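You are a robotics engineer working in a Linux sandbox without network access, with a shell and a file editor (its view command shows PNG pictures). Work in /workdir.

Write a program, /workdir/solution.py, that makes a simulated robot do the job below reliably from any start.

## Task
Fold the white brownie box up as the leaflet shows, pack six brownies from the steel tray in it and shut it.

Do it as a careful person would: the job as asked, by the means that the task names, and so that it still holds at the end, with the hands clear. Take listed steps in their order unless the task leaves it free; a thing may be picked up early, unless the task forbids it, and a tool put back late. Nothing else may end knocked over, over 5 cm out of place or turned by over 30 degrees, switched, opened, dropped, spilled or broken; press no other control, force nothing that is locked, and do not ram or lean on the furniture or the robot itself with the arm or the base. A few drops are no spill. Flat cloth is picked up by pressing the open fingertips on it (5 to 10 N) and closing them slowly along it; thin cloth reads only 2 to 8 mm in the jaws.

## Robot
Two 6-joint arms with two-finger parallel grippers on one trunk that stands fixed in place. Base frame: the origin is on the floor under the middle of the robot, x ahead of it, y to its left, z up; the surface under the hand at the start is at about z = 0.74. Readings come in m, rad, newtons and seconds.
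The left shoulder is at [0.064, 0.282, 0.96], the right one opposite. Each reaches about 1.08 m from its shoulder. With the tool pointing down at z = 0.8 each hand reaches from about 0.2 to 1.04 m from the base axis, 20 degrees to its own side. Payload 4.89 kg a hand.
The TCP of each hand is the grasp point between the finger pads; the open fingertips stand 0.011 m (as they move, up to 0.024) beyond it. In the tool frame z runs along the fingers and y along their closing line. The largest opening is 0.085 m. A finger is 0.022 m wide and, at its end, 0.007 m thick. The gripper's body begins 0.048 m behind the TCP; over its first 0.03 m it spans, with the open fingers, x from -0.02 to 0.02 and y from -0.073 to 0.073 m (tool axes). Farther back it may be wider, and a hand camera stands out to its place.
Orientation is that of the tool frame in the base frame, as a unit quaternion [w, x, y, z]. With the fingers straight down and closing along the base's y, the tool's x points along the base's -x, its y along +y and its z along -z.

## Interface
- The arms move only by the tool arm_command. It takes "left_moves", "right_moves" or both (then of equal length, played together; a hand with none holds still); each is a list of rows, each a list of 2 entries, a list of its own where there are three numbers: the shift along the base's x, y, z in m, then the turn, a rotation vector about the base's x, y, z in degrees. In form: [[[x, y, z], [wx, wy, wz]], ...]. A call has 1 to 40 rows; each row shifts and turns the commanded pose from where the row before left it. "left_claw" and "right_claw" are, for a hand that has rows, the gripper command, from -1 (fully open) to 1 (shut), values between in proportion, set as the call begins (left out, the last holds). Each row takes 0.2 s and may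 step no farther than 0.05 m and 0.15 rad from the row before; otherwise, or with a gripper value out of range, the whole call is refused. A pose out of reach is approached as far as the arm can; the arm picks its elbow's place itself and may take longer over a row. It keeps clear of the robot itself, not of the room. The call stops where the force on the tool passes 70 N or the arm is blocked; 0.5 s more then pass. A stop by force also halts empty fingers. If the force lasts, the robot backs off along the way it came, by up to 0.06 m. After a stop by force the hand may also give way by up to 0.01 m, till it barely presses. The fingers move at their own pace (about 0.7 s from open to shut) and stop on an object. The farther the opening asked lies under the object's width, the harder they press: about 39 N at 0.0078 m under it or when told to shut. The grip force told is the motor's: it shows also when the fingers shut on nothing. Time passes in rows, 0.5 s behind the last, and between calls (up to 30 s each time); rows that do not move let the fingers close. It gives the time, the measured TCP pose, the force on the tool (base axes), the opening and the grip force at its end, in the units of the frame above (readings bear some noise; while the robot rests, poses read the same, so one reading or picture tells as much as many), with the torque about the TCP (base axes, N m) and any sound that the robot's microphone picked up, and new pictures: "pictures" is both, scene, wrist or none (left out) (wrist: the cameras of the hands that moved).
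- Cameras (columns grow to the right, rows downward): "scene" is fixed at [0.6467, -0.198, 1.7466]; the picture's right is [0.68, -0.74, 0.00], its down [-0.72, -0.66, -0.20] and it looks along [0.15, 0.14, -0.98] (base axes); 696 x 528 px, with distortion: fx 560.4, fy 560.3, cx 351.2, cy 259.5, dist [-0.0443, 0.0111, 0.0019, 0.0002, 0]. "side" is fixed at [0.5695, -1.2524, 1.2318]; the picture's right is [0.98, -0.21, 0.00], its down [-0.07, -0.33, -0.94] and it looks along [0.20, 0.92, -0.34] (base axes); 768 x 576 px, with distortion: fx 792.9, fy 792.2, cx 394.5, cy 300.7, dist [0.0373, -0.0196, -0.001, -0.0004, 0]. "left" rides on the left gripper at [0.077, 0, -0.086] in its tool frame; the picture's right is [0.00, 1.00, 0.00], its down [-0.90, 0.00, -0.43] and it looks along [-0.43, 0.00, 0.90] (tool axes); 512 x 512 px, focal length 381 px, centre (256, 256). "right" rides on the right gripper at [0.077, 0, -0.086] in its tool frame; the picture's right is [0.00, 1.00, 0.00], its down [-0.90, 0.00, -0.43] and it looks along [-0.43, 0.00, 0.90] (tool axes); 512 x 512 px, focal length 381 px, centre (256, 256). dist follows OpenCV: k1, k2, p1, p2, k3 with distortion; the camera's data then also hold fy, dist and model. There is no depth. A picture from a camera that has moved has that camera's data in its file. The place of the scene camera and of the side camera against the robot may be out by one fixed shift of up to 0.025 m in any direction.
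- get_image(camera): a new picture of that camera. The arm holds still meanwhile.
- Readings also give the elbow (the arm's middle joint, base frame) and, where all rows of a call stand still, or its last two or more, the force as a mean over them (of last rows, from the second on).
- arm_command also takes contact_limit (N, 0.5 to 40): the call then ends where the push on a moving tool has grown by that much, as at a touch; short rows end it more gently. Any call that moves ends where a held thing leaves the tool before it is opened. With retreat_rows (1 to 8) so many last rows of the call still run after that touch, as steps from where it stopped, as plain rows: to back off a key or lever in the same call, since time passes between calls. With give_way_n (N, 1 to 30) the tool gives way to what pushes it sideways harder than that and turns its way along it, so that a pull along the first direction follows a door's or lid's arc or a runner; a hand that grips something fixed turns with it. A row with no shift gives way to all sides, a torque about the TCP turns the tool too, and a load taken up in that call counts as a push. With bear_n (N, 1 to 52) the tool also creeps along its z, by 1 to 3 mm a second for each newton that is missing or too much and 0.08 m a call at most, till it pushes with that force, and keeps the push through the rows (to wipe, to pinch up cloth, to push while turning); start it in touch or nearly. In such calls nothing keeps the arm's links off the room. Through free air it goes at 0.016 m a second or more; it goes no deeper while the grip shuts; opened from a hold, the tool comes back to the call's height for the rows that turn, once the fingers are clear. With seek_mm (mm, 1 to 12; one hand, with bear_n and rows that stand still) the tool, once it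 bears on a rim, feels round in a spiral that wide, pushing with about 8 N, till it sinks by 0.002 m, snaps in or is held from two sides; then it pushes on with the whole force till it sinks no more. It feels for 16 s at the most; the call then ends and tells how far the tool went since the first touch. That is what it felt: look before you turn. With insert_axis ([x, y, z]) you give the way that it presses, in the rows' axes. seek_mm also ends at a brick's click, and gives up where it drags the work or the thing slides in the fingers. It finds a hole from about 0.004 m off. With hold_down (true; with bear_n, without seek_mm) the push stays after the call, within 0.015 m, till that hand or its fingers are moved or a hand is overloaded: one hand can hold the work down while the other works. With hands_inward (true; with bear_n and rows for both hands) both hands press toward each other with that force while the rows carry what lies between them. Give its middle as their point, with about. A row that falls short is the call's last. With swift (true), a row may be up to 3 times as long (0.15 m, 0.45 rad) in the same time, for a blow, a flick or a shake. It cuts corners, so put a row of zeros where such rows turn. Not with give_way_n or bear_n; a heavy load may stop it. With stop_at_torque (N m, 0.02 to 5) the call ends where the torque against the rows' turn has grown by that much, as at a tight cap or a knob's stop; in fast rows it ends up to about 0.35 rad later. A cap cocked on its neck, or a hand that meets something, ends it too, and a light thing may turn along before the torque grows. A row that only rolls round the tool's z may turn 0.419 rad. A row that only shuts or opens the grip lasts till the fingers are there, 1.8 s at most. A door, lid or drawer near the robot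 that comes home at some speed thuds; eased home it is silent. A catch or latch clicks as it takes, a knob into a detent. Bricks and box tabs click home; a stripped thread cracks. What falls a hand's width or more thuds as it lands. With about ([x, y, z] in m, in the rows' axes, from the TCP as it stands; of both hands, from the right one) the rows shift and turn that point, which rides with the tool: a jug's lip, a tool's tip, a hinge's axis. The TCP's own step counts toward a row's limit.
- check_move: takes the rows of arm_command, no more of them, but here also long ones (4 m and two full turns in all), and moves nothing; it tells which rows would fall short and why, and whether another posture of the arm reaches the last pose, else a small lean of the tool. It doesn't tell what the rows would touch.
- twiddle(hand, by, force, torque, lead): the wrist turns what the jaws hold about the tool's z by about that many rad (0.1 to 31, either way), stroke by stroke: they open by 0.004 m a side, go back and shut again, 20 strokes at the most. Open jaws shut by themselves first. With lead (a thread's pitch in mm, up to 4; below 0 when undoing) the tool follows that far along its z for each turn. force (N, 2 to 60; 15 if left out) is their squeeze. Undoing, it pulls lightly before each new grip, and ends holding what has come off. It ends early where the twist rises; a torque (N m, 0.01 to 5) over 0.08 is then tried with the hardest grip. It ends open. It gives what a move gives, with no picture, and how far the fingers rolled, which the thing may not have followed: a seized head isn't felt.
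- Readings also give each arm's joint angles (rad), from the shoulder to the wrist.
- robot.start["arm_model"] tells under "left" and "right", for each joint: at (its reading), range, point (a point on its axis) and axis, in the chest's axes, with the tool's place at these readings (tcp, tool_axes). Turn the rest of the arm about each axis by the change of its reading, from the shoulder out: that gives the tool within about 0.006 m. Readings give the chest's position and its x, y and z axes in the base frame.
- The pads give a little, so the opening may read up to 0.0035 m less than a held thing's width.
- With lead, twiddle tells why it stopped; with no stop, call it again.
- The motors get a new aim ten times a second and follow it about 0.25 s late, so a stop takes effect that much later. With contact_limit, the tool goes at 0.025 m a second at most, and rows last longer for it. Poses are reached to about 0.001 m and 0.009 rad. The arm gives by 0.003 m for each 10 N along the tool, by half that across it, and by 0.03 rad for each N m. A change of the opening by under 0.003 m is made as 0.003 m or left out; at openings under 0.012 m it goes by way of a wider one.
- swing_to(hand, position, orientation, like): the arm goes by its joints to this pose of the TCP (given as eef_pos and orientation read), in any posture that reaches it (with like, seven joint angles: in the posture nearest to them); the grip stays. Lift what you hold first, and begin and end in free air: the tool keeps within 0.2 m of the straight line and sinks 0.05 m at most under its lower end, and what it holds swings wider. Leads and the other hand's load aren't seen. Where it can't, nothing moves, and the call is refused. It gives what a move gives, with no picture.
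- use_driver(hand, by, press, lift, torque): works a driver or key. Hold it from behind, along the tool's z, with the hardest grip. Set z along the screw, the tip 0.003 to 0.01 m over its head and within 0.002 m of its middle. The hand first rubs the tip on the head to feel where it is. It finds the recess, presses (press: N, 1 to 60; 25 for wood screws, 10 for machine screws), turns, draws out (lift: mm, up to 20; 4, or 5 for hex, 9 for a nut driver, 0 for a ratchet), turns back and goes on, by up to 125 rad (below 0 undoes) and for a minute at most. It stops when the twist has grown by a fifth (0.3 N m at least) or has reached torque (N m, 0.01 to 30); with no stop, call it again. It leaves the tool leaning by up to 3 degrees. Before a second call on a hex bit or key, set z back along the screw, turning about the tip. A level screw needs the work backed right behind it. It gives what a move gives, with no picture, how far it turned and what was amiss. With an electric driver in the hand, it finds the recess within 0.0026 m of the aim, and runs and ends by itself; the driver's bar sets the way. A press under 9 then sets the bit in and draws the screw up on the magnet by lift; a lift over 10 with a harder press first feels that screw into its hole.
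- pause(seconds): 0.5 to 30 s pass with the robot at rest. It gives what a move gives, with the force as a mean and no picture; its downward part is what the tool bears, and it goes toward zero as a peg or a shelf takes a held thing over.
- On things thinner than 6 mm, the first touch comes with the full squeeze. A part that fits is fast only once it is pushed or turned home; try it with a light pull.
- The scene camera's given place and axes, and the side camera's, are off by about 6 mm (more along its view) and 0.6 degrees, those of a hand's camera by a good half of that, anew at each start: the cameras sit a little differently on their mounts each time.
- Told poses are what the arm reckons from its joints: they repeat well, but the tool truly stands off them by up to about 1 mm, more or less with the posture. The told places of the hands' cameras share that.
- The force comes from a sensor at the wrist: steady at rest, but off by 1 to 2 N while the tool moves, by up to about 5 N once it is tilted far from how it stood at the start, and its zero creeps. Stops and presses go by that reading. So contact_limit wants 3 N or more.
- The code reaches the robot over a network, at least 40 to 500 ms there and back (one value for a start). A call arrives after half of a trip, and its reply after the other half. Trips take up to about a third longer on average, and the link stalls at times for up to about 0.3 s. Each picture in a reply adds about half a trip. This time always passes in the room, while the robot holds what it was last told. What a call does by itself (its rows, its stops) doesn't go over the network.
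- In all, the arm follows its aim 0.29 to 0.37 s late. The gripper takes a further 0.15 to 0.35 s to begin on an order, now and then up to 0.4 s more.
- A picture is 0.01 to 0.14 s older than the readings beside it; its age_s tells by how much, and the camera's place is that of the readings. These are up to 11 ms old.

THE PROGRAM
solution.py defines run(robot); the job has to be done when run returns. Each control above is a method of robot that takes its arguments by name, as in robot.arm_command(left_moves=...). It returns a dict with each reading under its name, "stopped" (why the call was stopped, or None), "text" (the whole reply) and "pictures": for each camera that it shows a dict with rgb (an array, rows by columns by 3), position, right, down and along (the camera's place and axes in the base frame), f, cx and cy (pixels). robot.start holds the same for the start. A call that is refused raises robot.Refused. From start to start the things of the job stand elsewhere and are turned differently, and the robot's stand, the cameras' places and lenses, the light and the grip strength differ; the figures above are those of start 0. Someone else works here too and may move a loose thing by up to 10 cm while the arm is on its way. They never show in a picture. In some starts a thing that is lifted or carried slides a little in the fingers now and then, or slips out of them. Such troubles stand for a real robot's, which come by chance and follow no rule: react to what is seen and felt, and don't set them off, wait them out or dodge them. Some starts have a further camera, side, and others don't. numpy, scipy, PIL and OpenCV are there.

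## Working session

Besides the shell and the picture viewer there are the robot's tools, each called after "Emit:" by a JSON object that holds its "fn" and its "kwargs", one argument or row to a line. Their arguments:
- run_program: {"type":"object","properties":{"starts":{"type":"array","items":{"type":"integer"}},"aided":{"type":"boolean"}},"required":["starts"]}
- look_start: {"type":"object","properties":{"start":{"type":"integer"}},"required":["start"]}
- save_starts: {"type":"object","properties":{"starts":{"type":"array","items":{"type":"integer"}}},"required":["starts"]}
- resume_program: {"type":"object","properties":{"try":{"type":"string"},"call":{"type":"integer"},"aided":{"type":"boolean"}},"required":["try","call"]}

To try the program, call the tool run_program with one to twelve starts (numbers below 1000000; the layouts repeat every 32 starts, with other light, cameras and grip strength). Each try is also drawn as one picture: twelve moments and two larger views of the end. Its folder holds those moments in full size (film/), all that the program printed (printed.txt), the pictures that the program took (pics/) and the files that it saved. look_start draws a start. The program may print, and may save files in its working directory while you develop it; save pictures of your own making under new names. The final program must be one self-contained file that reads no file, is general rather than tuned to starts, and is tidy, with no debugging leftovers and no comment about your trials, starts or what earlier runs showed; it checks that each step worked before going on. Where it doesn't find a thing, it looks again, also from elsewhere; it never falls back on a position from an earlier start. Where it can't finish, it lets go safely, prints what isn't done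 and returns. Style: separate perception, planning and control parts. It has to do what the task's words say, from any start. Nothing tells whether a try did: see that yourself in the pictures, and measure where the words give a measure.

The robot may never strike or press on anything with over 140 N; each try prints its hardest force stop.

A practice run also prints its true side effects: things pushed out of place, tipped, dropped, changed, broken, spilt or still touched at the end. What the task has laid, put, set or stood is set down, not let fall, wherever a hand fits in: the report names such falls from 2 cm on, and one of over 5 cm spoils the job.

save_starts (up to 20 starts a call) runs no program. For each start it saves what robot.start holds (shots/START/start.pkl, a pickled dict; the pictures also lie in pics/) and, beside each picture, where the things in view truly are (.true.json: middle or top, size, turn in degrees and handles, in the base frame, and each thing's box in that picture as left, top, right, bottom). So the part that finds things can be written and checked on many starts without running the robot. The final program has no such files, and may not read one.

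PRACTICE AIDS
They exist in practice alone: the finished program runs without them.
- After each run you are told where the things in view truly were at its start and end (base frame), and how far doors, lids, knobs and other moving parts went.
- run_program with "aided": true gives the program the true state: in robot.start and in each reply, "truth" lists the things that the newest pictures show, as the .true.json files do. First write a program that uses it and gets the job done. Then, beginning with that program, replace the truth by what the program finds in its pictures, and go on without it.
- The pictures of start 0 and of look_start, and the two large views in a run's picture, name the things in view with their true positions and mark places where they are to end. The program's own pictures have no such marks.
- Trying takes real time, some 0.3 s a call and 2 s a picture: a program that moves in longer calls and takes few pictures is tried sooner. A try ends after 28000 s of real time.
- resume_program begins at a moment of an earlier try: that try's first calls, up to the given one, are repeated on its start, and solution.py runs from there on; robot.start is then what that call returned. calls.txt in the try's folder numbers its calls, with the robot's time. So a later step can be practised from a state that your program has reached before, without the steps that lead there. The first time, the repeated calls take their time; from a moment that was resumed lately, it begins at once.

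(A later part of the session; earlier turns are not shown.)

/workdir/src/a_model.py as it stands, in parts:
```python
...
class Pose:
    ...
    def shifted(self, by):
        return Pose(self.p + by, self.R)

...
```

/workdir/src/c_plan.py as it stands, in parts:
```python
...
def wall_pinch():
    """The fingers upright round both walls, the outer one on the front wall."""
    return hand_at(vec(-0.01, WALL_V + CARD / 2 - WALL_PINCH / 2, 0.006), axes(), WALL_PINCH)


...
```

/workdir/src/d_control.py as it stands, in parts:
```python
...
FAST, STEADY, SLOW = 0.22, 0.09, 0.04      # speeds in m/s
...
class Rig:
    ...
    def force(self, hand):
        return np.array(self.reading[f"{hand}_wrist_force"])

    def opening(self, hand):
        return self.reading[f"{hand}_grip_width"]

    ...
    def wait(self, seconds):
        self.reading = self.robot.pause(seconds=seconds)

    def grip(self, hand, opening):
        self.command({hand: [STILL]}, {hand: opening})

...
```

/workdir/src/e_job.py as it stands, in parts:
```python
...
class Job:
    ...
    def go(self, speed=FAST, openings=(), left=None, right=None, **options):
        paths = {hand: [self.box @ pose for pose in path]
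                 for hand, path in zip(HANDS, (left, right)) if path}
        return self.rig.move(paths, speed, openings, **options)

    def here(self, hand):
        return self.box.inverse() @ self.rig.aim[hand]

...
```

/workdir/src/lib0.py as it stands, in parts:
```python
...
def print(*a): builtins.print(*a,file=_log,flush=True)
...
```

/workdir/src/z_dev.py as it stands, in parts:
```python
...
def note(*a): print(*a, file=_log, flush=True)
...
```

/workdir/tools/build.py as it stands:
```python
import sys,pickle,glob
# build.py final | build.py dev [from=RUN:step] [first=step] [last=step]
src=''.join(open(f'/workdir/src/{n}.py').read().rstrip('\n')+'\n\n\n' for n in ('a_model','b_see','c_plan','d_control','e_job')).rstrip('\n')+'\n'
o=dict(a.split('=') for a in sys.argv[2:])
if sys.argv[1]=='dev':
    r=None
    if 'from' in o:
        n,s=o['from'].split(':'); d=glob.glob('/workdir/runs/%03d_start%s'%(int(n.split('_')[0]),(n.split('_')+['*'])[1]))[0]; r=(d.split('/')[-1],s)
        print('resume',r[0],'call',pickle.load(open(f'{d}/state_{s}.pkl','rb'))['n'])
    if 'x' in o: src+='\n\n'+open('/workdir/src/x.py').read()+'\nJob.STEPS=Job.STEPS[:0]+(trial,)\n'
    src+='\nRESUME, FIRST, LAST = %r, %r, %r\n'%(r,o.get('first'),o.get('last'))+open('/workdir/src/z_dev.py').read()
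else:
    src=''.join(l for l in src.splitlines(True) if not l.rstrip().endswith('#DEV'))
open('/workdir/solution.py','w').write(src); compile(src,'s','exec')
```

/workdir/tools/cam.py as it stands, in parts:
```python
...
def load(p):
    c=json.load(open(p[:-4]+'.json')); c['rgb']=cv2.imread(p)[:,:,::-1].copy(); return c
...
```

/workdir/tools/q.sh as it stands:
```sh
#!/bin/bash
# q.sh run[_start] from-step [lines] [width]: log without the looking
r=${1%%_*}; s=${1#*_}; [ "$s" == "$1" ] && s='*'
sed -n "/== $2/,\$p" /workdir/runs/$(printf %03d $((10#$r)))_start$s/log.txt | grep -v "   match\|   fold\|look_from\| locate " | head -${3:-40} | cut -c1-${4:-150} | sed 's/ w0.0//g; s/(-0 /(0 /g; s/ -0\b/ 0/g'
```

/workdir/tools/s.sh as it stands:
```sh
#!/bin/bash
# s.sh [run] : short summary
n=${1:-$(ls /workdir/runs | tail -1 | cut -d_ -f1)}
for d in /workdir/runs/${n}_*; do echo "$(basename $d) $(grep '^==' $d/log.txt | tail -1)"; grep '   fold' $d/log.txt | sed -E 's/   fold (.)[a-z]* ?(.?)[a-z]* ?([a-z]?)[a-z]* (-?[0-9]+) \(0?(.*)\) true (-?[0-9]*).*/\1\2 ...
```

```bash
cd /workdir && bash tools/s.sh 050 | grep -v "^fs " | cut -c1-220; for s in 41 42 43 32; do echo "--- $s"; bash tools/q.sh 50_$s raise_front_wall $([ $s == 32 ] && echo 24 || echo 50) 170; done
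```

```text
050_start32 == end after call 348
real 1007 {ns: 90 nbe: 90 nfe: 90 nlw: 90 iw: 86 bw: 88 wt: 94 fs: 90 fbe: 90 fw: 90 lid: 93 ffe: 90 lf: 87 flw: 90}
050_start34 == end after call 332
real 1013 {nbe: 90 ns: 90 nlw: 90 bw: 88 lid: 93 nfe: 90 lf: 87 fbe: 90 fw: 90 wt: 94 flw: 90 iw: 86 ffe: 90 fs: 90}
050_start36 == end after call 341
real 1012 {ns: 90 nfe: 90 nbe: 90 fw: 90 wt: 94 iw: 86 bw: 88 nlw: 90 lid: 92 fs: 90 flw: 90 lf: 87 fbe: 90 ffe: 90}
050_start38 == end after call 333
real 1098 {ns: 90 nfe: 90 nbe: 90 fw: 90 wt: 94 iw: 86 bw: 88 nlw: 91 lid: 92 fbe: 90 flw: 91 lf: 87 ffe: 90 fs: 91}
050_start39 == end after call 355
#218 475s carry L(46 -30 32.3) F(0 0 0) w33.5 g2.1 stopped in row 9 (left hand): the force on the tool changed by as much as was asked; the commanded pose now lies on the row's line, as far along as t
real 1026 {nbe: 90 ns: 90 nfe: 90 nlw: 89 bw: 88 lid: 93 fw: 90 wt: 94 flw: 90 lf: 87 fbe: 90 iw: 86 ffe: 90 fs: 90}
050_start41 == lock_front_wall after call 125 real 428
#136 306s pin R(-10 44 137.9) F(0 -2 2) w0.0 B(-2 -15 5 y5 t2) nfe=88 fw=58 wt=58 iw=46 ffe=89 stops so far: 1, the hardest at 102 N stopped in row 11 (left hand): the force on the tool passed its lim
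RETRY step from after the stop) (hand on the other arm); the commanded pose is now the measured one)
#150 331s squeeze_walls L(-10 87 74.9) F(-1 1 2) w34.1 B(-1 2 1 y-1 t0) ns=91 fw=47 wt=73 stops so far: 1, the hardest at 102 N stopped in row 4 (left hand): the force on the tool changed by as much a
RETRY step ing is in the {hand} hand's way")
<run_path>.Blocked: something is in the left hand's way
#162 354s squeeze_walls L(-10 87 74.7) F(-1 -0 2) w34.1 g0.7 fw=43 wt=71 iw=51 stops so far: 1, the hardest at 102 N stopped in row 4 (left hand): the force on the tool changed by as much as was asked
    raise Blocked(f"something is in the {hand} hand's way")
<run_path>.Blocked: something is in the left hand's way
real 510 {ns: 91 nbe: 85 nfe: 87 bw: 0 nlw: 0 fw: 43 lid: 0 wt: 71 fbe: 87 fs: 90 flw: 0 lf: 0 iw: 51 ffe: 88}
050_start42 == raise_front_wall after call 111 real 401
RETRY step the inner wall does not roll over")
<run_path>.Blocked: the inner wall does not roll over
RETRY step the inner wall does not roll over")
<run_path>.Blocked: the inner wall does not roll over
    raise Blocked("the inner wall does not roll over")
<run_path>.Blocked: the inner wall does not roll over
real 598 {nfe: 90 ns: 90 iw: 56 fw: 89 wt: 97 nbe: 86 bw: 0 nlw: 0 lid: 0 fbe: 88 flw: 0 lf: 0 ffe: 90 fs: 90}
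050_start43 == lock_front_wall after call 125 real 438
    raise Failure("the tabs of the inner wall do not click home")
<run_path>.Failure: the tabs of the inner wall do not click home
real 556 {nbe: 87 ns: 92 nlw: 0 nfe: 88 bw: 0 iw: 0 lid: 0 fbe: 85 flw: 0 fs: 92 lf: 0 fw: 30 wt: 0 ffe: 88}
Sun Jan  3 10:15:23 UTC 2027
--- 41
== raise_front_wall after call 111 real 376
#112 258s pin R(5 -71 89.3) F(1 1 -1)
#113 261s pin R(5 -73 31.3) F(1 0 -1)
#114 263s pin R(6 -73 23.6) F(-5 3 28) B(-1 2 0 y0 t0)
#115 266s raise_front_wall L(1 202 39.5) F(0 0 0)
#116 267s raise_front_wall L(-69 239 13.1) F(-1 0 1)
#117 269s raise_front_wall L(-70 239 -17.1) F(0 -1 2) B(0 2 0 y0 t0)
#118 273s raise_front_wall L(-20 113 110.2) F(-2 1 1) fw=85 wt=7 iw=6
#119 275s raise_front_wall L(-9 117 99.4) F(-1 2 2) w56.4 nfe=90 fw=90 wt=10 iw=9
#120 277s raise_front_wall L(-10 83 63.4) F(-2 2 4) w56.7 g0.9 wt=76 iw=13 ffe=90
#121 279s raise_front_wall L(-10 78 61.2) F(1 3 3) w45.0 g1.7 wt=92
#122 280s raise_front_wall L(-11 76 58.4) F(-1 7 7) w39.1 g3.4 B(1 1 0 y0 t0) wt=98 iw=20
#123 283s raise_front_wall L(-11 77 51.6) F(0 2 2) w34.7 g5.6 iw=36 stopped in row 2 (left hand): the held thing left the tool
#124 284s raise_front_wall L(-11 77 51.6) F(-2 2 3) w34.7 g5.4
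#125 286s raise_front_wall L(-9 77 33.4) F(1 6 9) w34.4 g5.0 iw=51
== lock_front_wall after call 125 real 428
#126 288s lock_front_wall l:F(0 2 4) R(5 -72 42.3) F(1 1 -1) B(0 -1 0 y0 t0) iw=54
#127 289s lock_front_wall R(8 -74 43.3) F(1 1 -1)
#128 291s squeeze_walls L(-9 76 30.7) F(0 2 6) w22.9 g18.7 B(0 -7 1 y0 t0) fw=89 wt=86 iw=78
#130 295s squeeze_walls L(-10 76 28.7) F(0 0 1) w34.4 g0.9 B(0 -1 1 y0 t0) wt=78 iw=74
#131 296s squeeze_walls L(-10 76 99.6) F(0 0 0) w34.4 g1.5 B(0 6 39 y0 t16) bw=7 fw=87 wt=75 iw=70
#132 298s squeeze_walls L(-3 212 107.3) F(-1 1 1) w34.4 g1.7 B(30 130 44 y14 t10) fw=84 lid=3 wt=70 iw=61
#136 306s pin R(-10 44 137.9) F(0 -2 2) B(-2 -15 5 y5 t2) nfe=88 fw=58 wt=58 iw=46 ffe=89 stops so far: 1, the hardest at 102 N stopped in row 11 (left hand): the fo
RETRY step from after the stop) (hand on the other arm); the commanded pose is now the measured one)

#137 310s do L(-17 160 165.2) F(0 1 1) w33.5 B(-2 -15 1 y5 t0) fw=52 stops so far: 1, the hardest at 102 N
#138 314s do R(-12 36 226.8) F(0 0 0) stops so far: 1, the hardest at 102 N
#139 317s park_left L(0 340 219.7) F(0 -1 0) w33.5 nbe=85 stops so far: 1, the hardest at 102 N
#145 323s lock_front_wall R(-38 -12 387.9) F(1 0 0) w85.3 B(8 -26 1 y0 t0) stops so far: 1, the hardest at 102 N
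#149 330s squeeze_walls L(-10 87 88.3) F(0 0 1) w33.5 B(-1 3 1 y-1 t0) stops so far: 1, the hardest at 102 N
#150 331s squeeze_walls L(-10 87 74.9) F(-1 1 2) w34.1 B(-1 2 1 y-1 t0) ns=91 fw=47 wt=73 stops so far: 1, the hardest at 102 N stopped in row 4 (left hand): the force on
RETRY step ing is in the {hand} hand's way")
<run_path>.Blocked: something is in the left hand's way

#151 336s do L(-10 86 164.5) F(0 0 0) w33.5 B(-1 2 1 y0 t0) wt=57 stops so far: 1, the hardest at 102 N
#152 340s do R(-26 -162 391.1) F(0 0 0) w85.3 stops so far: 1, the hardest at 102 N
#153 343s park_left L(0 340 220.2) F(0 0 1) w33.5 stops so far: 1, the hardest at 102 N
#157 347s lock_front_wall R(-25 -71 319.9) F(1 0 0) w85.3 B(-1 3 1 y1 t0) stops so far: 1, the hardest at 102 N
#161 352s squeeze_walls L(-10 87 87.1) F(0 0 0) w33.5 B(0 3 1 y0 t0) stops so far: 1, the hardest at 102 N
#162 354s squeeze_walls L(-10 87 74.7) F(-1 0 2) w34.1 g0.7 fw=43 wt=71 iw=51 stops so far: 1, the hardest at 102 N stopped in row 4 (left hand): the force on the tool c
    ~~~~~~~~~~~~~~~~~~^^
  File "solution.py", line 1299, in squeeze_walls
    self.descend("left", wall_pinch().shifted(0.011 * V), 0.1, WALL_PINCH)
    ~~~~~~~~~~~~^^^^^^^^^^^^^^^^^^^^^^^^^^^^^^^^^^^^^^^^^^^^^^^^^^^^^^^^^^
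  File "solution.py", line 1013, in descend
    raise Blocked(f"something is in the {hand} hand's way")
<run_path>.Blocked: something is in the left hand's way

real 510 {'ns': 91, 'nbe': 85, 'nfe': 87, 'bw': 0, 'nlw': 0, 'fw': 43, 'lid': 0, 'wt': 71, 'fbe': 87, 'fs': 90, 'flw': 0, 'lf': 0, 'iw': 51, 'ffe': 88}
--- 42
== raise_front_wall after call 111 real 401
#112 269s pin R(5 -72 89.3) F(1 1 -1)
#113 272s pin R(5 -72 30.5) F(1 1 0)
#114 274s pin l:F(0 -1 28) R(5 -72 24.0) F(-7 0 30) B(-1 2 0 y1 t0)
#115 276s raise_front_wall L(2 202 40.5) F(0 -1 1) B(0 2 0 y1 t0)
#116 278s raise_front_wall L(-70 240 13.1) F(0 -1 1)
#117 280s raise_front_wall L(-70 239 -17.1) F(0 -1 1)
#118 284s raise_front_wall L(-20 113 109.6) F(-1 1 1) nfe=89 iw=6 fw=84 wt=7
#119 286s raise_front_wall L(-9 117 99.8) F(0 1 2) w56.0 iw=9 fw=90 wt=10 ffe=90
#120 288s raise_front_wall L(-10 82 63.6) F(1 1 4) w56.4 g0.7 iw=13 wt=77 ffe=94
#121 290s raise_front_wall L(-10 78 61.3) F(1 4 2) w42.8 g2.9 B(1 2 0 y1 t0) wt=94
#122 291s raise_front_wall L(-10 76 58.9) F(0 5 6) w38.0 g3.8 iw=22 wt=98
#123 293s raise_front_wall L(-10 78 55.1) F(1 6 9) w31.5 g6.0 B(1 1 0 y1 t0) iw=35 ffe=91
#124 295s raise_front_wall L(-11 74 29.0) F(-1 -2 1) w44.5 g0.8 iw=44 fw=88 wt=96 ffe=90
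RETRY step the inner wall does not roll over")
<run_path>.Blocked: the inner wall does not roll over

#125 298s do L(-10 76 29.1) F(0 -3 0) w60.4 g1.3 iw=38 fw=86 wt=87
#126 303s do L(-10 75 119.1) F(0 0 0) w60.0 r:F(-2 0 29) nfe=87 iw=25 fw=52 wt=56 fs=90
#127 304s do R(5 -72 41.8) F(1 0 -1) B(0 2 1 y1 t0)
#128 308s do R(6 -119 101.3) F(0 1 -1)
#129 311s park_left L(-1 341 219.9) F(0 0 0) w60.0
#133 317s pin R(5 -71 89.1) F(1 0 0) B(1 2 1 y0 t0)
#134 320s pin R(5 -72 29.9) F(0 0 -1)
#135 322s pin R(5 -73 24.1) F(-7 2 31) B(2 2 0 y0 t0)
#136 326s raise_front_wall L(-66 239 13.5) F(-1 -1 2) B(2 1 0 y0 t0)
#137 327s raise_front_wall L(-65 240 -16.7) F(-1 -1 1)
#138 331s raise_front_wall L(-21 113 109.4) F(-1 0 1)
#139 333s raise_front_wall L(-10 116 98.9) F(0 -1 2) w56.0
#140 336s raise_front_wall L(-10 83 64.3) F(0 1 6) w58.3 g1.3 nfe=89 fw=77 wt=81
#141 338s raise_front_wall L(-10 77 64.2) F(0 1 6) w44.5 g1.1 iw=28 fw=87
#142 340s raise_front_wall L(-9 74 59.8) F(1 -3 5) w41.6 iw=35 wt=88
#143 342s raise_front_wall L(-10 75 55.6) F(0 -3 9) w35.2 g1.1 iw=48
#144 344s raise_front_wall L(-9 75 38.3) F(-2 0 17) w40.5 g5.5 r:F(-2 1 29) B(3 1 0 y0 t0) iw=55 wt=97
RETRY step the inner wall does not roll over")
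<run_path>.Blocked: the inner wall does not roll over

#145 351s do L(-9 72 45.0) F(-1 -1 6) w59.3 g1.4 iw=41 wt=91
#146 356s do L(-10 73 134.9) F(0 0 0) w55.3 ns=90 iw=28 wt=56
#147 358s do R(4 -73 42.3) F(0 0 -1) B(2 1 1 y0 t0)
#148 362s do R(6 -119 101.6) F(1 0 -1) fw=52
#149 365s park_left L(1 341 220.1) F(0 0 0) w54.7
#153 372s pin R(5 -72 89.8) F(1 0 0) B(1 1 1 y0 t0)
#154 376s pin R(5 -72 29.7) F(1 0 0)
#155 377s pin R(5 -72 24.0) F(-8 2 30) B(1 1 0 y0 t0)
#156 381s raise_front_wall L(-65 238 13.2) F(0 -1 2)
#157 383s raise_front_wall L(-65 240 -17.5) F(0 -1 1) B(2 1 0 y0 t0)
#158 387s raise_front_wall L(-21 112 110.1) F(0 -1 1)
#159 388s raise_front_wall L(-10 117 98.8) F(0 -1 1) w56.4
#160 392s raise_front_wall L(-10 83 64.8) F(2 1 5) w58.3 g1.3 fw=77 wt=78
--- 43
== raise_front_wall after call 112 real 389
#113 250s pin R(5 -72 88.4) F(0 -1 2)
#114 253s pin R(5 -73 31.0) F(0 0 2)
#115 254s pin l:F(-5 -1 28) R(5 -72 24.2) F(-6 0 28) B(-1 1 0 y0 t0)
#116 256s raise_front_wall L(1 202 41.0) F(-4 -1 2)
#117 258s raise_front_wall L(-68 239 30.0) F(-4 -1 3)
#118 260s raise_front_wall L(-68 239 0.4) F(-4 -2 3) B(0 1 0 y1 t0)
#119 264s raise_front_wall L(-20 112 127.4) F(-3 1 2) B(0 1 0 y0 t0) iw=6 fw=82 wt=7
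#120 265s raise_front_wall L(-10 117 116.4) F(-2 0 2) w56.4 iw=2 fw=64 wt=2
#121 268s raise_front_wall L(-10 83 79.4) F(-2 1 2) w56.8 g1.2 B(0 1 0 y1 t0) fw=81
#122 269s raise_front_wall L(-9 77 77.9) F(0 3 0) w43.9 g1.3 fw=90
#123 271s raise_front_wall L(-9 75 64.0) F(-1 5 12) w39.6 g2.6 B(1 1 0 y1 t0) nfe=90 ffe=90
#124 272s raise_front_wall L(-9 76 62.8) F(-2 6 22) w33.6 g3.3 iw=4 wt=4
#125 273s raise_front_wall L(-9 76 61.9) F(-8 10 60) w34.7 g8.5 iw=5
== lock_front_wall after call 125 real 438
#126 276s lock_front_wall R(5 -72 42.0) F(1 0 2) B(1 0 0 y1 t0)
#127 277s lock_front_wall R(5 -72 44.0) F(0 -1 2)
#128 281s squeeze_walls L(-6 80 63.2) F(-7 24 64) w6.9 g18.2 B(4 -8 0 y1 t0) nfe=114 iw=-4 wt=0 ffe=114
#130 286s squeeze_walls L(-6 79 63.6) F(0 1 0) w34.0 B(3 -47 1 y1 t0) nfe=88 iw=1 fw=63 ffe=88
#131 287s squeeze_walls L(-11 75 66.1) F(0 1 -1) w34.0 B(-2 -58 1 y1 t0) fw=57 wt=2
#132 289s squeeze_walls L(-3 211 106.1) F(-3 -1 2) w34.0 B(0 -46 1 y1 t0)
#140 302s pin R(0 87 95.5) F(0 -1 1) B(-1 2 1 y1 t0)
#141 303s pin R(1 87 83.6) F(0 0 2)
#142 304s pin R(0 86 56.8) F(0 -1 1)
#143 306s pin R(0 86 27.9) F(1 0 1)
#144 308s pin R(0 86 26.6) F(-8 -3 30)
#145 309s lock_front_wall R(0 86 43.2) F(0 0 1)
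#146 310s lock_front_wall R(1 87 56.9) F(0 0 0)
#150 316s squeeze_walls L(-10 87 87.8) F(0 1 0) w34.0
#151 319s squeeze_walls L(-9 88 30.4) F(0 1 4) w34.0 fw=16
#152 321s squeeze_walls L(-10 88 29.4) F(0 0 0) w2.3 fw=31
#154 324s squeeze_walls L(-10 88 29.9) F(0 0 0) w34.5 B(-2 13 1 y0 t0)
#155 326s squeeze_walls L(-10 88 99.8) F(0 0 0) w34.5
#156 328s squeeze_walls L(-3 212 106.6) F(-3 -1 1) w34.5
#160 334s pin R(45 87 94.9) F(1 0 1) B(-3 1 1 y0 t0)
#161 335s pin R(45 87 84.1) F(0 0 1)
#162 336s pin R(46 87 69.2) F(-5 -1 24) B(2 7 1 y0 t0) fs=92
#163 338s pin R(46 88 69.1) F(-8 -2 37) B(2 7 2 y0 t1)
#164 340s lock_front_wall R(45 87 81.2) F(1 0 0) B(2 7 1 y0 t0)
#165 341s lock_front_wall R(46 87 99.4) F(1 0 0)
#169 346s squeeze_walls L(-10 87 88.4) F(0 1 0) w34.5 B(0 2 1 y0 t0)
#170 349s squeeze_walls L(-10 88 30.9) F(-1 1 4) w34.5 g0.8 fw=17
#171 351s squeeze_walls L(-10 88 28.8) F(0 0 0) w3.2 fw=30
#173 354s squeeze_walls L(-10 88 29.4) F(0 0 2) w34.0 B(0 13 1 y0 t0)
#174 355s squeeze_walls L(-10 88 99.5) F(0 1 0) w34.0
#175 357s squeeze_walls L(-3 211 107.2) F(-3 -1 2) w34.0
#179 363s pin R(-20 87 95.9) F(0 0 1) B(1 2 1 y0 t0)
#180 364s pin R(-20 87 84.1) F(0 0 2)
#181 366s pin R(-19 87 58.7) F(1 -2 12) B(-1 5 1 y0 t0) ns=92
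#182 368s pin R(-19 87 27.6) F(1 -1 11) B(-3 6 1 y0 t0)
--- 32
== raise_front_wall after call 117 real 389
#118 258s pin R(4 -72 89.3) F(3 -1 2)
#119 261s pin R(5 -72 31.1) F(3 -1 2)
#120 262s pin R(5 -73 24.3) F(-2 0 29) B(0 1 0 y0 t0)
#121 265s raise_front_wall L(3 202 40.7) F(-1 -1 1)
#122 266s raise_front_wall L(-65 240 13.1) F(-2 -1 1) B(1 1 0 y0 t0)
#123 268s raise_front_wall L(-64 239 -17.2) F(-2 0 1)
#124 272s raise_front_wall L(-20 113 110.0) F(-1 1 1) iw=6 wt=7 fw=84
#125 273s raise_front_wall L(-10 117 99.5) F(0 1 1) w56.0 nfe=90 iw=8 wt=10 fw=90 ffe=90
#126 276s raise_front_wall L(-10 83 63.0) F(-1 2 4) w56.4 iw=13 wt=78
#127 277s raise_front_wall L(-10 77 61.6) F(-2 3 3) w44.1 g1.2 wt=92
#128 280s raise_front_wall L(-10 76 57.6) F(-1 3 2) w39.5 g2.1 B(1 0 0 y0 t0) iw=24 wt=97 stopped in row 3 (left hand): the held thing left the tool
#129 280s raise_front_wall L(-10 76 57.9) F(1 4 4) w39.5 g2.6
#130 282s raise_front_wall L(-9 78 54.1) F(0 4 8) w31.9 g7.9 B(2 0 0 y0 t0) iw=37
#131 284s raise_front_wall L(-10 77 28.7) F(-1 3 0) w34.8 g3.8 iw=54 fw=89
== lock_front_wall after call 131 real 442
#132 286s lock_front_wall R(5 -72 43.3) F(3 -1 1) B(2 -1 0 y0 t0)
#133 287s lock_front_wall R(5 -72 62.9) F(3 -1 1) B(2 -1 1 y0 t0)
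#134 289s squeeze_walls L(-9 76 29.5) F(1 1 3) w9.1 g25.5 B(2 -13 1 y0 t0) iw=109 wt=72
#136 293s squeeze_walls L(-10 76 29.3) F(0 0 0) w34.4 iw=101 wt=78
#137 295s squeeze_walls L(-10 76 99.8) F(0 1 -1) w34.4
#138 297s squeeze_walls L(-3 210 106.8) F(-1 0 1) w34.0 ns=90 fs=90
#142 305s pin R(0 87 96.8) F(0 0 0) B(0 1 1 y0 t0)
#143 306s pin R(0 87 84.6) F(0 0 0)
```

```bash
cd /workdir && for d in runs/04[79]_* runs/050_*; do echo -n "$(basename $d) "; grep "squeeze_walls\|lock_front_wall L" $d/log.txt | head -2 | sed -E 's/#[0-9]+ [0-9]+s [a-z_]+ //' | cut -c1-90 | tr '\n' '|'; echo; done; ls runs/050_start41 | head -20; sed -n 120,131p runs/050_start41/calls.txt | cut -c1-260
```

```text
047_start1 L(-9 75 29.7) F(0 0 3) w9.2 g26.8 B(1 -13 1 y0 t0) fbe=87 wt=71 iw=109|L(-10 88 28.9) F(-0 1 0) w34.3 B(2 -1 1 y0 t0) wt=79 iw=100|
047_start21 L(-9 77 28.7) F(-0 1 1) w10.7 g15.5 B(0 -11 1 y0 t0) wt=69 iw=109|L(-9 88 27.5) F(0 0 0) w33.7 B(0 0 1 y0 t0) wt=80 iw=99|
047_start26 L(-9 77 29.3) F(-1 1 4) w13.6 g15.3 B(0 -9 0 y0 t0) wt=70 iw=106|L(-10 89 28.2) F(-0 -0 0) w33.9 B(0 2 1 y0 t0) iw=107|
047_start30 L(-9 76 28.0) F(-1 1 2) w14.0 g15.3 B(1 -10 0 y0 t0) wt=70 iw=105|L(-11 88 27.8) F(-1 -0 0) w34.4 B(1 -1 1 y0 t0) wt=80 iw=99|
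047_start5 L(-10 75 30.3) F(-1 2 5) w13.2 g15.9 B(0 -11 0 y0 t0) iw=105 fbe=87 wt=70|L(-10 87 30.2) F(-0 0 -0) w33.9 B(0 0 1 y0 t0) iw=100 wt=80|
047_start8 L(-10 75 30.1) F(2 -1 2) w9.1 g20.2 B(4 -13 1 y0 t0) nfe=90 wt=71 iw=110|L(-11 87 29.2) F(0 -0 0) w34.6 B(4 -1 1 y0 t0) wt=79 iw=100|
049_start13 L(-9 76 29.1) F(0 0 3) w9.2 g14.6 B(0 -13 1 y-1 t0) wt=71 iw=109|L(-10 76 29.4) F(-0 -0 0) w34.3 B(0 -12 1 y-1 t0) wt=78 iw=101|
049_start25 L(-9 76 30.8) F(-2 2 6) w16.8 g21.8 B(2 -10 0 y0 t0) fbe=86 wt=74 iw=97|L(-9 76 30.7) F(-1 -0 -1) w33.6 B(2 -13 1 y0 t0) wt=78 iw=101|
049_start26 L(-9 75 29.5) F(1 0 3) w9.1 g22.9 B(0 -13 1 y-1 t0) fbe=87 wt=72 iw=109|L(-10 76 28.7) F(0 0 0) w34.4 B(0 -12 1 y-1 t0) wt=78 iw=101|
049_start3 L(-9 76 29.8) F(-0 0 2) w22.0 g20.2 B(1 -8 1 y0 t0) fw=89 wt=84 iw=81|L(-9 76 30.1) F(0 -0 0) w34.4 B(0 -13 1 y0 t0) wt=80 iw=100|
049_start8 L(-9 75 29.8) F(0 0 3) w9.1 g33.1 B(3 -13 1 y0 t0) wt=71 fbe=87 iw=109|L(-10 75 29.1) F(1 -0 0) w33.8 wt=77 iw=102|
050_start32 L(-9 76 29.5) F(1 1 3) w9.1 g25.5 B(2 -13 1 y0 t0) iw=109 wt=72|L(-10 76 29.3) F(0 0 0) w34.4 iw=101 wt=78|
050_start34 L(-9 75 31.4) F(-1 2 5) w15.3 g19.4 B(1 -11 0 y0 t0) wt=72 iw=101|L(-10 75 31.2) F(-0 0 0) w34.5 B(0 -12 1 y0 t0) wt=78|
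050_start36 L(-9 76 31.4) F(2 -1 6) w9.2 g29.3 B(2 -13 1 y0 t0) wt=71 iw=109 fbe=87|L(-10 76 31.5) F(-0 0 0) w34.0 B(2 -12 1 y0 t0) wt=77 iw=102|
050_start38 L(-9 76 29.1) F(-1 2 4) w21.3 g16.4 B(1 -7 1 y1 t0) fw=89 wt=81 iw=86|L(-11 76 28.1) F(0 1 -0) w34.5 B(0 -13 1 y1 t0) wt=79 iw=100 fbe=88|
050_start39 L(-10 76 29.5) F(-1 2 5) w10.5 g19.9 B(-1 -12 0 y0 t0) wt=69 iw=109|L(-10 76 28.2) F(0 -0 -0) w34.1 B(0 -13 1 y0 t0) wt=78 iw=101|
050_start41 L(-9 76 30.7) F(0 2 6) w22.9 g18.7 B(0 -7 1 y0 t0) fw=89 wt=86 iw=78|L(-10 76 28.7) F(0 -0 1) w34.4 g0.9 B(0 -1 1 y0 t0) wt=78 iw=74|
050_start42 
050_start43 L(-6 80 63.2) F(-7 24 64) w6.9 g18.2 B(4 -8 0 y1 t0) nfe=114 iw=-4 wt=0 ffe=114|L(-6 79 63.6) F(-0 1 -0) w34.0 B(3 -47 1 y1 t0) nfe=88 iw=1 fw=63 ffe=88|
calls.txt
film
film.png
log.txt
pics
printed.txt
solution.py
state_fold_ears.pkl
state_lock_front_wall.pkl
state_raise_front_wall.pkl
state_raise_sides.pkl
state_slide_to_edge.pkl
state_survey.pkl
v000.pkl
v002.pkl
v004.pkl
v007.pkl
v008.pkl
v010.pkl
v017.pkl
120 277.2 s arm_command
121 278.6 s arm_command
122 280.2 s arm_command
123 283.3 s arm_command
124 284.3 s arm_command
125 285.7 s arm_command
126 288.1 s arm_command
127 289.2 s arm_command
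128 290.8 s arm_command
129 292.5 s pause
130 294.8 s arm_command
131 296.5 s arm_command
```

```bash
cd /workdir && for d in runs/04[79]_* runs/050_*; do echo -n "$(basename $d) "; sed -n '/== raise_front_wall/,/== lock_front/p' $d/log.txt | grep raise_front_wall | grep -v == | sed -n 7,12p | sed -E 's/#[0-9]+ [0-9]+s [a-z_]+ //; s/B\([^)]*\)//; s/stopped.*/ST/; s/L\([^ ]* /(/; s/[nf]fe=[0-9]*//g; s/ +/ /g' | tail -3 | cut -c1-70 | tr '\n' '|'; echo; done
```

```text
047_start1 (76 57.6) F(1 4 2) w39.9 g4.1|(78 54.7) F(0 8 10) w32.3 g8.5 iw=35|(77 32.5) F(1 6 8) w34.7 g5.4 iw=52|
047_start21 (76 57.0) F(-2 -0 4) w38.5 g4.8 wt=98 iw=22|(77 51.7) F(0 -1 5) w32.9 g1.7 iw=37|(77 30.2) F(0 2 4) w33.3 g3.3 iw=54 |
047_start26 (76 56.6) F(-1 -0 4) w38.7 g0.8 iw=25 |(78 52.0) F(-1 1 5) w32.0 g4.4 iw=39|(77 28.9) F(0 -2 2) w35.2 g1.3 iw=52|
047_start30 (75 56.7) F(-1 -2 4) w38.8 g1.5 wt=98 iw=24|(76 51.2) F(-0 -2 4) w33.2 g1.3 iw=38 |(76 28.5) F(-0 -0 2) w33.5 g3.0 iw=54|
047_start5 (76 58.6) F(1 4 6) w37.5 g2.8 iw=23 wt=98|(77 54.8) F(0 3 9) w33.6 g3.6 iw=34|(77 32.7) F(0 6 7) w33.6 g4.5 iw=53|
047_start8 (75 60.4) F(-1 6 7) w39.1 g3.7 wt=80 iw=39 |(77 53.8) F(1 4 7) w33.4 g3.5 wt=95 |(76 30.1) F(0 3 3) w36.5 g6.5 wt=97 iw=51 |
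049_start13 (75 57.8) F(-1 4 4) w39.3 g6.6|(78 54.7) F(-2 7 10) w31.3 g7.9 iw=37|(76 30.7) F(1 2 3) w35.2 g3.4 iw=53|
049_start25 (77 50.5) F(2 -1 1) w33.6 g2.7 iw=40 ST|(78 50.7) F(-1 0 1) w32.8 g3.2 r:F(-2 0 29)|(77 32.7) F(-0 6 8) w33.1 g4.6 iw=53|
049_start26 (77 51.9) F(-1 2 2) w33.3 g4.8 iw=38 ST|(77 51.9) F(-1 3 4) w33.3 g5.2 |(77 31.5) F(0 4 7) w32.8 g4.3 iw=54|
049_start3 (77 51.7) F(2 0 1) w34.0 g4.1 iw=36 ST|(77 51.7) F(-2 2 4) w34.0 g4.8 |(77 32.2) F(1 4 7) w33.6 g4.1 iw=52|
049_start8 (76 58.4) F(-0 4 6) w38.8 g2.9 wt=98 iw=22|(77 53.7) F(0 4 9) w33.4 g4.0 iw=34|(76 30.9) F(1 4 7) w35.7 g4.4 iw=51|
050_start32 (76 57.9) F(1 4 4) w39.5 g2.6|(78 54.1) F(-0 4 8) w31.9 g7.9 iw=37|(77 28.7) F(-1 3 0) w34.8 g3.8 iw=54 fw=89|
050_start34 (76 60.2) F(-0 5 8) w39.6 g3.2 wt=98 iw=18|(77 54.8) F(0 4 6) w33.9 g3.0 iw=34|(77 33.8) F(0 6 8) w34.8 g4.9 iw=51|
050_start36 (77 53.0) F(-1 1 3) w32.8 g2.3 iw=36 ST|(77 53.0) F(0 0 5) w32.8 g2.0|(77 32.9) F(-0 3 7) w32.8 g3.4 iw=53|
050_start38 (75 58.6) F(-0 2 6) w39.3 g1.0 |(76 51.7) F(1 2 4) w34.5 g5.0 iw=36|(77 31.6) F(-0 5 7) w34.0 g4.4 iw=53 |
050_start39 (76 57.9) F(-2 2 6) w38.7 g5.4 wt=98 iw=22|(77 53.0) F(-1 2 7) w33.5 g3.4 iw=35 |(77 31.7) F(0 4 7) w33.5 g4.1 iw=54|
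050_start41 (77 51.6) F(-0 2 2) w34.7 g5.6 iw=36 ST|(77 51.6) F(-2 2 3) w34.7 g5.4|(77 33.4) F(1 6 9) w34.4 g5.0 iw=51|
050_start42 (74 29.0) F(-1 -2 1) w44.5 g0.8 iw=44 fw=88 wt=96 |(239 13.5) F(-1 -1 2) w0.0 |(240 -16.7) F(-1 -1 1) w0.0|
050_start43 (75 64.0) F(-1 5 12) w39.6 g2.6 |(76 62.8) F(-2 6 22) w33.6 g3.3 iw=4 wt=4|(76 61.9) F(-8 10 60) w34.7 g8.5 iw=5|
```

```bash
cd /workdir && cat src/x.py; cat > src/x.py <<'EOF'
def trial(self):
    rig = self.rig
    self.go(STEADY, right=[self.here("right").shifted(0.02 * Z)])
    rig.grip("left", 0.003)
    for k in range(8):
        rig.wait(0.5)
        note('  w', rig.opening('left'), rig.reading['left_grasp_force'], rig.force('left'), {k: v for k, v in _S['truth'].items() if k in ('inner wall', 'wall top', 'front wall')})
    for dz in (0.002, 0.002, -0.004):
        self.go(SLOW, left=[self.here("left").shifted(dz * Z)])
        rig.wait(0.5)
        note('  w', rig.opening('left'), rig.reading['left_grasp_force'], rig.force('left'), {k: v for k, v in _S['truth'].items() if k in ('inner wall', 'wall top', 'front wall')})
EOF
python3 tools/build.py dev from=50_41:lock_front_wall x=1
```

```text
def trial(self):
    rig = self.rig; rb = rig.robot.r
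    self.go(openings={"right": MAX_OPENING}, right=[viewpoint(vec(0, -0.1, 0), 0.44, axes(0, 20, -90))])
    brownies = sorted(self.look_at_brownies(), key=lambda place: np.linalg.norm(place.p))
    def cmd(w, rows=1, **k):
        r = rb.arm_command(left_moves=[STILL] * rows, left_claw=1 - 2 * w / 85, **k)
        return '%.1f/%.1f%s' % (1000 * r['left_grip_width'], r['left_grasp_force'], '!' if r['stopped'] else '')
    for brownie, ws in zip(brownies, ((34,), (39.6, 36.3, 33), (37.6, 34.3, 31), (35, 31.5), (29,), (33,))):
        take, leave, over_take, over_leave = self.plan_transfer(brownie, [o for o in brownies if o is not brownie])
        self.go(openings={"left": 0.046}, left=[over_take])
        if ws == (33,): note('air', *[(cmd(33), cmd(46))[0] for _ in range(8)])
        self.go(STEADY, left=[take.shifted(0.022 * Z), take])
        o = []
        for k in range(9): o.append('>'.join([cmd(w) for w in ws][-2:])); cmd(46)
        note(ws, *o)
        self.go(left=[over_take])
    self.look_at_brownies()
resume 050_start41 call 125
```

Emit:
{"fn": "resume_program", "kwargs": {
  "try": "050_start41",
  "call": 125,
  "aided": true
}}

```text
start 41: the program ran to its end; ended at 308 s after 17 calls; force stops 0; side effects: brownie box front is still touched; brownie box inner is still touched; picture: runs/051_start41/film.png
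truly, at the start (base frame, m): white brownie box middle [0.776, -0.175, 0.741], turned -171.0 degrees; brownie middle [0.883, 0.106, 0.753], turned -70.0 degrees; white brownie box inside top [0.776, -0.177, 0.743], turned -171.0 degrees; brownie middle [0.818, 0.087, 0.753], turned -76.0 degrees; brownie middle [0.753, 0.068, 0.753], turned -73.0 degrees; brownie middle [0.736, 0.125, 0.753], turned -76.0 degrees; brownie middle [0.866, 0.164, 0.753], turned -73.0 degrees; brownie middle [0.801, 0.144, 0.753], turned -70.0 degrees; white brownie box right side middle [0.664, -0.193, 0.741], turned to -0.0 degrees (shut 90.0, open 0.0); white brownie box right back ear middle [0.683, -0.309, 0.741], turned to 0.0 degrees (shut 90.0, open 0.0); white brownie box right front ear middle [0.646, -0.077, 0.741], turned to -0.0 degrees (shut 90.0, open 0.0); white brownie box back wall middle [0.795, -0.292, 0.741], turned to -0.0 degrees (shut 90.0, open 0.0); white brownie box right lid wing middle [0.712, -0.423, 0.741], turned to 0.0 degrees (shut 90.0, open 0.0); white brownie box front wall middle [0.757, -0.058, 0.741], turned to -0.0 degrees (shut 90.0, open 0.0); white brownie box lid middle [0.813, -0.403, 0.741], turned to 0.0 degrees (shut 90.0, open 0.0); white brownie box wall top middle [0.753, -0.029, 0.741], turned to -0.0 degrees (shut 90.0, open 0.0)
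truly, at the end (base frame, m): white brownie box middle [0.638, -0.233, 0.742], turned 179.0 degrees; brownie middle [0.883, 0.106, 0.753], turned -70.0 degrees; white brownie box inside top [0.638, -0.235, 0.743], turned 179.0 degrees; brownie middle [0.818, 0.087, 0.753], turned -76.0 degrees; brownie middle [0.753, 0.068, 0.753], turned -73.0 degrees; brownie middle [0.736, 0.125, 0.753], turned -76.0 degrees; brownie middle [0.866, 0.164, 0.753], turned -73.0 degrees; brownie middle [0.801, 0.144, 0.753], turned -70.0 degrees; white brownie box inner wall middle [0.64, -0.148, 0.77], turned to 108.1 degrees (shut 90.0, open 0.0); white brownie box front wall middle [0.64, -0.141, 0.768], turned to 89.9 degrees (shut 90.0, open 0.0); white brownie box wall top middle [0.64, -0.144, 0.796], turned to 72.1 degrees (shut 90.0, open 0.0); white brownie box right front ear middle [0.583, -0.143, 0.768], turned to 89.6 degrees (shut 90.0, open 0.0); white brownie box left back ear middle [0.693, -0.324, 0.768], turned to 86.9 degrees (shut 90.0, open 0.0); white brownie box left front ear middle [0.697, -0.146, 0.768], turned to 89.6 degrees (shut 90.0, open 0.0); white brownie box back wall middle [0.636, -0.351, 0.742], turned to -0.2 degrees (shut 90.0, open 0.0); white brownie box right back ear middle [0.579, -0.322, 0.768], turned to 85.4 degrees (shut 90.0, open 0.0)
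truly, parts that move: white brownie box right side turns from 90 (shut) to 0 (open) degrees: -0 at the start, -0 to 161 on the way, 88.5 at the end; white brownie box right back ear turns from 90 (shut) to 0 (open) degrees: 0 at the start, -78.3 to 147.9 on the way, 85.4 at the end; white brownie box right front ear turns from 90 (shut) to 0 (open) degrees: -0 at the start, -78.4 to 151.5 on the way, 89.6 at the end; white brownie box back wall turns from 90 (shut) to 0 (open) degrees: -0 at the start, -0.6 to 0.1 on the way, -0.2 at the end; white brownie box right lid wing turns from 90 (shut) to 0 (open) degrees: 0 at the start, 0 to 0 on the way, 0 at the end; white brownie box front wall turns from 90 (shut) to 0 (open) degrees: -0 at the start, -0 to 90.5 on the way, 89.9 at the end; white brownie box lid turns from 90 (shut) to 0 (open) degrees: 0 at the start, 0 to 0 on the way, 0 at the end; white brownie box wall top turns from 90 (shut) to 0 (open) degrees: -0 at the start, -0.1 to 97.9 on the way, 72.1 at the end
```

```bash
cd /workdir && cat runs/051_start41/log.txt | cut -c1-170 | head -30; python3 - <<'EOF'
import pickle,glob
s=pickle.load(open(sorted(glob.glob('/workdir/shots/*/start.pkl'))[0],'rb'))
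print([k for k in s]); print(s.get('text','')[:300])
EOF
```

```text
== trial after call 125 real 385
#126 288s trial l:F(-0 2 5) R(5 -72 41.7) F(1 1 -1) w0.0 B(0 -1 0 y0 t0) ns=88 nbe=86 nfe=90 fw=90 wt=98 fbe=87 fs=87 iw=54 ffe=90
#127 289s trial R(7 -74 43.8) F(1 1 -1) w0.0
#128 291s trial L(-9 76 30.8) F(-2 2 6) w23.2 g19.8 B(0 -6 0 y0 t0) fw=89 wt=88 iw=76
  w 0.0201 17.1 [-0.7  1.9  3.4] {'front wall': 88.9, 'wall top': 79.8, 'inner wall': 87.9}
  w 0.017 16.5 [-0.4  1.9  4. ] {'front wall': 89.1, 'wall top': 74.9, 'inner wall': 95.9}
  w 0.0164 15.2 [-1.1  2.2  5.4] {'front wall': 89.2, 'wall top': 73.9, 'inner wall': 97.6}
  w 0.0139 22.0 [-0.6  1.5  4.5] {'front wall': 89.5, 'wall top': 70.4, 'inner wall': 104.1}
  w 0.0093 17.3 [-1.2  0.4  4.5] {'front wall': 89.9, 'wall top': 71.2, 'inner wall': 108.9}
  w 0.0093 17.9 [-1.1  0.6  5. ] {'front wall': 89.9, 'wall top': 71.3, 'inner wall': 108.9}
  w 0.0093 17.7 [-0.9  0.5  4.6] {'front wall': 89.9, 'wall top': 71.3, 'inner wall': 108.8}
  w 0.0093 17.5 [-0.3  0.3  4.7] {'front wall': 89.9, 'wall top': 71.4, 'inner wall': 108.7}
#137 301s trial L(-9 75 30.9) F(-1 0 4) w9.3 g17.2 B(0 -13 1 y0 t0) wt=72 iw=109
  w 0.0093 17.4 [-0.2 -0.5  3.3] {'front wall': 89.9, 'wall top': 71.7, 'inner wall': 108.5}
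#139 304s trial L(-10 76 32.5) F(0 0 -0) w9.3 g18.1 B(-1 -13 2 y0 t0)
  w 0.0093 17.7 [-0.1 -0.5 -0.3] {'front wall': 89.9, 'wall top': 71.8, 'inner wall': 108.4}
#141 306s trial L(-10 76 31.0) F(-1 2 5) w9.3 g16.8 B(-1 -13 1 y0 t0)
  w 0.0093 17.5 [-0.5  0.7  4.2] {'front wall': 89.9, 'wall top': 72.1, 'inner wall': 108.1}
== end after call 142
real 422 {'ns': 88, 'nbe': 85, 'nfe': 90, 'bw': 0, 'nlw': 0, 'fw': 90, 'lid': 0, 'wt': 72, 'fbe': 87, 'fs': 87, 'flw': 0, 'lf': 0, 'iw': 108, 'ffe': 90}
['stopped', 'text', 't', 'left_eef_pos', 'left_orientation', 'left_wrist_force', 'left_wrist_torque', 'left_grip_width', 'left_grasp_force', 'left_joint angles', 'left_elbow', 'right_eef_pos', 'right_orientation', 'right_wrist_force', 'right_wrist_torque', 'right_grip_width', 'right_grasp_force', 'right_joint angles', 'right_elbow', 'chest position', 'chest axes', 'pictures', 'arm_model']
t: 0.0
left_eef_pos: [0.702, 0.3055, 1.0142]
left_orientation: [-0.001, 0.0, 1.0, 0.0]
left_wrist_force: [0.0, 0.0, 0.0]
left_wrist_torque: [0.0, 0.0, 0.0]
left_grip_width: 0.0853
left_grasp_force: 0.0
left_joint angles: [-0.031, 0.382, 0.0, 1.44, 1.822, 1.571, -0.03]
left_elbow: [0.219, 0.4181, 1.3
```

```bash
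cd /workdir && cat > src/x.py <<'EOF'
def trial(self):
    rig = self.rig
    def st(): note('  w', rig.opening('left'), rig.reading['left_grasp_force'], rig.reading['right_grasp_force'], rig.force('left'), {k: v for k, v in _S['truth'].items() if k in ('inner wall', 'wall top', 'front wall')})
    for dv in (0.005, 0.01, 0.015, 0.02, 0.025):
        self.go(SLOW, left=[wall_pinch().shifted(dv * V)], contact_limit=30); st()
    self.go(SLOW, left=[wall_pinch().shifted(0.012 * V)], right=[self.here("right").shifted(0.02 * Z)])
    rig.grip("left", 0.003)
    for k in range(3):
        rig.wait(0.5); st()
    rig.grip("left", 0); rig.wait(1); st()
EOF
python3 tools/build.py dev from=50_41:lock_front_wall x=1
```

```text
resume 050_start41 call 125
```

Emit:
{"fn": "resume_program", "kwargs": {
  "try": "050_start41",
  "call": 125,
  "aided": true
}}

```text
start 41: the program ran to its end; ended at 305 s after 13 calls; force stops 0; side effects: brownie box is still touched; brownie box front is still touched; brownie box inner is still touched; picture: runs/052_start41/film.png
truly, at the start (base frame, m): white brownie box middle [0.776, -0.175, 0.741], turned -171.0 degrees; brownie middle [0.883, 0.106, 0.753], turned -70.0 degrees; white brownie box inside top [0.776, -0.177, 0.743], turned -171.0 degrees; brownie middle [0.818, 0.087, 0.753], turned -76.0 degrees; brownie middle [0.753, 0.068, 0.753], turned -73.0 degrees; brownie middle [0.736, 0.125, 0.753], turned -76.0 degrees; brownie middle [0.866, 0.164, 0.753], turned -73.0 degrees; brownie middle [0.801, 0.144, 0.753], turned -70.0 degrees; white brownie box right side middle [0.664, -0.193, 0.741], turned to -0.0 degrees (shut 90.0, open 0.0); white brownie box right back ear middle [0.683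, -0.309, 0.741], turned to 0.0 degrees (shut 90.0, open 0.0); white brownie box right front ear middle [0.646, -0.077, 0.741], turned to -0.0 degrees (shut 90.0, open 0.0); white brownie box back wall middle [0.795, -0.292, 0.741], turned to -0.0 degrees (shut 90.0, open 0.0); white brownie box right lid wing middle [0.712, -0.423, 0.741], turned to 0.0 degrees (shut 90.0, open 0.0); white brownie box front wall middle [0.757, -0.058, 0.741], turned to -0.0 degrees (shut 90.0, open 0.0); white brownie box lid middle [0.813, -0.403, 0.741], turned to 0.0 degrees (shut 90.0, open 0.0); white brownie box wall top middle [0.753, -0.029, 0.741], turned to -0.0 degrees (shut 90.0, open 0.0)
truly, at the end (base frame, m): white brownie box middle [0.64, -0.222, 0.742], turned 179.0 degrees; brownie middle [0.883, 0.106, 0.753], turned -70.0 degrees; white brownie box inside top [0.64, -0.224, 0.743], turned 179.0 degrees; brownie middle [0.818, 0.087, 0.753], turned -76.0 degrees; brownie middle [0.753, 0.068, 0.753], turned -73.0 degrees; brownie middle [0.736, 0.125, 0.753], turned -76.0 degrees; brownie middle [0.866, 0.164, 0.753], turned -73.0 degrees; brownie middle [0.801, 0.144, 0.753], turned -70.0 degrees; white brownie box front wall middle [0.642, -0.131, 0.768], turned to 89.8 degrees (shut 90.0, open 0.0); white brownie box inner wall middle [0.642, -0.137, 0.77], turned to 105.9 degrees (shut 90.0, open 0.0); white brownie box wall top middle [0.642, -0.134, 0.795], turned to 74.4 degrees (shut 90.0, open 0.0); white brownie box right front ear middle [0.585, -0.133, 0.768], turned to 89.6 degrees (shut 90.0, open 0.0); white brownie box left back ear middle [0.695, -0.313, 0.768], turned to 86.9 degrees (shut 90.0, open 0.0); white brownie box back wall middle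 [0.637, -0.34, 0.742], turned to -0.1 degrees (shut 90.0, open 0.0); white brownie box right back ear middle [0.581, -0.312, 0.768], turned to 85.4 degrees (shut 90.0, open 0.0); white brownie box left front ear middle [0.699, -0.135, 0.768], turned to 89.6 degrees (shut 90.0, open 0.0)
truly, parts that move: white brownie box right side turns from 90 (shut) to 0 (open) degrees: -0 at the start, -0 to 90 on the way, 90 at the end; white brownie box right back ear turns from 90 (shut) to 0 (open) degrees: 0 at the start, 0 to 85.7 on the way, 85.4 at the end; white brownie box right front ear turns from 90 (shut) to 0 (open) degrees: -0 at the start, -0 to 90 on the way, 89.6 at the end; white brownie box back wall turns from 90 (shut) to 0 (open) degrees: -0 at the start, -0.2 to -0 on the way, -0.1 at the end; white brownie box right lid wing turns from 90 (shut) to 0 (open) degrees: 0 at the start, 0 to 0 on the way, 0 at the end; white brownie box front wall turns from 90 (shut) to 0 (open) degrees: -0 at the start, -0 to 90.5 on the way, 89.8 at the end; white brownie box lid turns from 90 (shut) to 0 (open) degrees: 0 at the start, 0 to 0 on the way, 0 at the end; white brownie box wall top turns from 90 (shut) to 0 (open) degrees: -0 at the start, -0 to 97.9 on the way, 74.4 at the end
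```

```bash
cd /workdir && cat runs/052_start41/log.txt | cut -c1-170 | head -30
```

```text
== trial after call 125 real 2
#126 287s trial L(-11 79 25.8) F(-0 -2 2) w32.9 g0.9 r:F(-3 2 30) B(1 1 0 y0 t0) ns=90 nbe=86 nfe=90 fw=90 wt=98 fbe=87 fs=87 iw=56 ffe=90
  w 0.0329 0.9 16.9 [-0.5 -2.4  2.1] {'front wall': 90.4, 'wall top': 97.7, 'inner wall': 55.7}
#127 288s trial L(-12 82 25.5) F(0 -7 2) w33.5 g3.5 iw=60
  w 0.0335 3.5 17.1 [ 0.5 -6.7  2.3] {'front wall': 90.1, 'wall top': 97.3, 'inner wall': 59.8}
#128 289s trial L(-11 86 25.8) F(0 -11 2) w34.4 g5.2 fs=90 iw=64
  w 0.0344 5.2 16.7 [  0.1 -11.1   2.1] {'front wall': 88.9, 'wall top': 96.3, 'inner wall': 63.7}
#129 291s trial L(-12 91 25.3) F(-0 -13 2) w37.2 g6.3 B(1 2 0 y0 t0) fw=89 wt=88 iw=75
  w 0.0372 6.3 16.7 [ -0.5 -12.8   1.6] {'front wall': 88.8, 'wall top': 88.4, 'inner wall': 75.0}
#130 292s trial L(-11 96 25.6) F(0 -14 0) w37.2 g7.2 B(1 3 0 y0 t0) wt=79 iw=89
  w 0.0372 7.2 17.6 [  0.  -14.1   0.5] {'front wall': 88.9, 'wall top': 78.9, 'inner wall': 89.3}
#131 294s trial l:F(0 -1 4) R(5 -72 41.6) F(1 1 -1) w0.0 B(1 8 0 y0 t0)
#132 295s trial L(-11 87 25.5) F(0 3 4) w34.7 g1.1 R(7 -75 44.1) F(1 0 -2) w0.0 B(1 9 0 y0 t0) iw=72
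#133 298s trial L(-11 87 26.9) F(-1 4 9) w10.9 g13.9 B(1 -1 1 y0 t0) wt=69 iw=109
  w 0.0093 16.8 17.2 [-0.5  1.4  8.2] {'front wall': 89.9, 'wall top': 73.1, 'inner wall': 107.1}
  w 0.0093 14.5 17.4 [-0.8  1.7  8.4] {'front wall': 89.9, 'wall top': 73.5, 'inner wall': 106.7}
  w 0.0093 14.6 16.9 [-1.   1.6  8.3] {'front wall': 89.9, 'wall top': 73.6, 'inner wall': 106.6}
#137 303s trial L(-11 87 26.8) F(-2 2 9) w9.3 g23.4 B(1 -2 1 y0 t0) wt=74 iw=106
  w 0.0093 24.0 17.3 [0.  0.5 7.3] {'front wall': 89.8, 'wall top': 74.4, 'inner wall': 105.9}
== end after call 138
real 38 {'ns': 90, 'nbe': 85, 'nfe': 90, 'bw': 0, 'nlw': 0, 'fw': 90, 'lid': 0, 'wt': 74, 'fbe': 87, 'fs': 90, 'flw': 0, 'lf': 0, 'iw': 106, 'ffe': 90}
```

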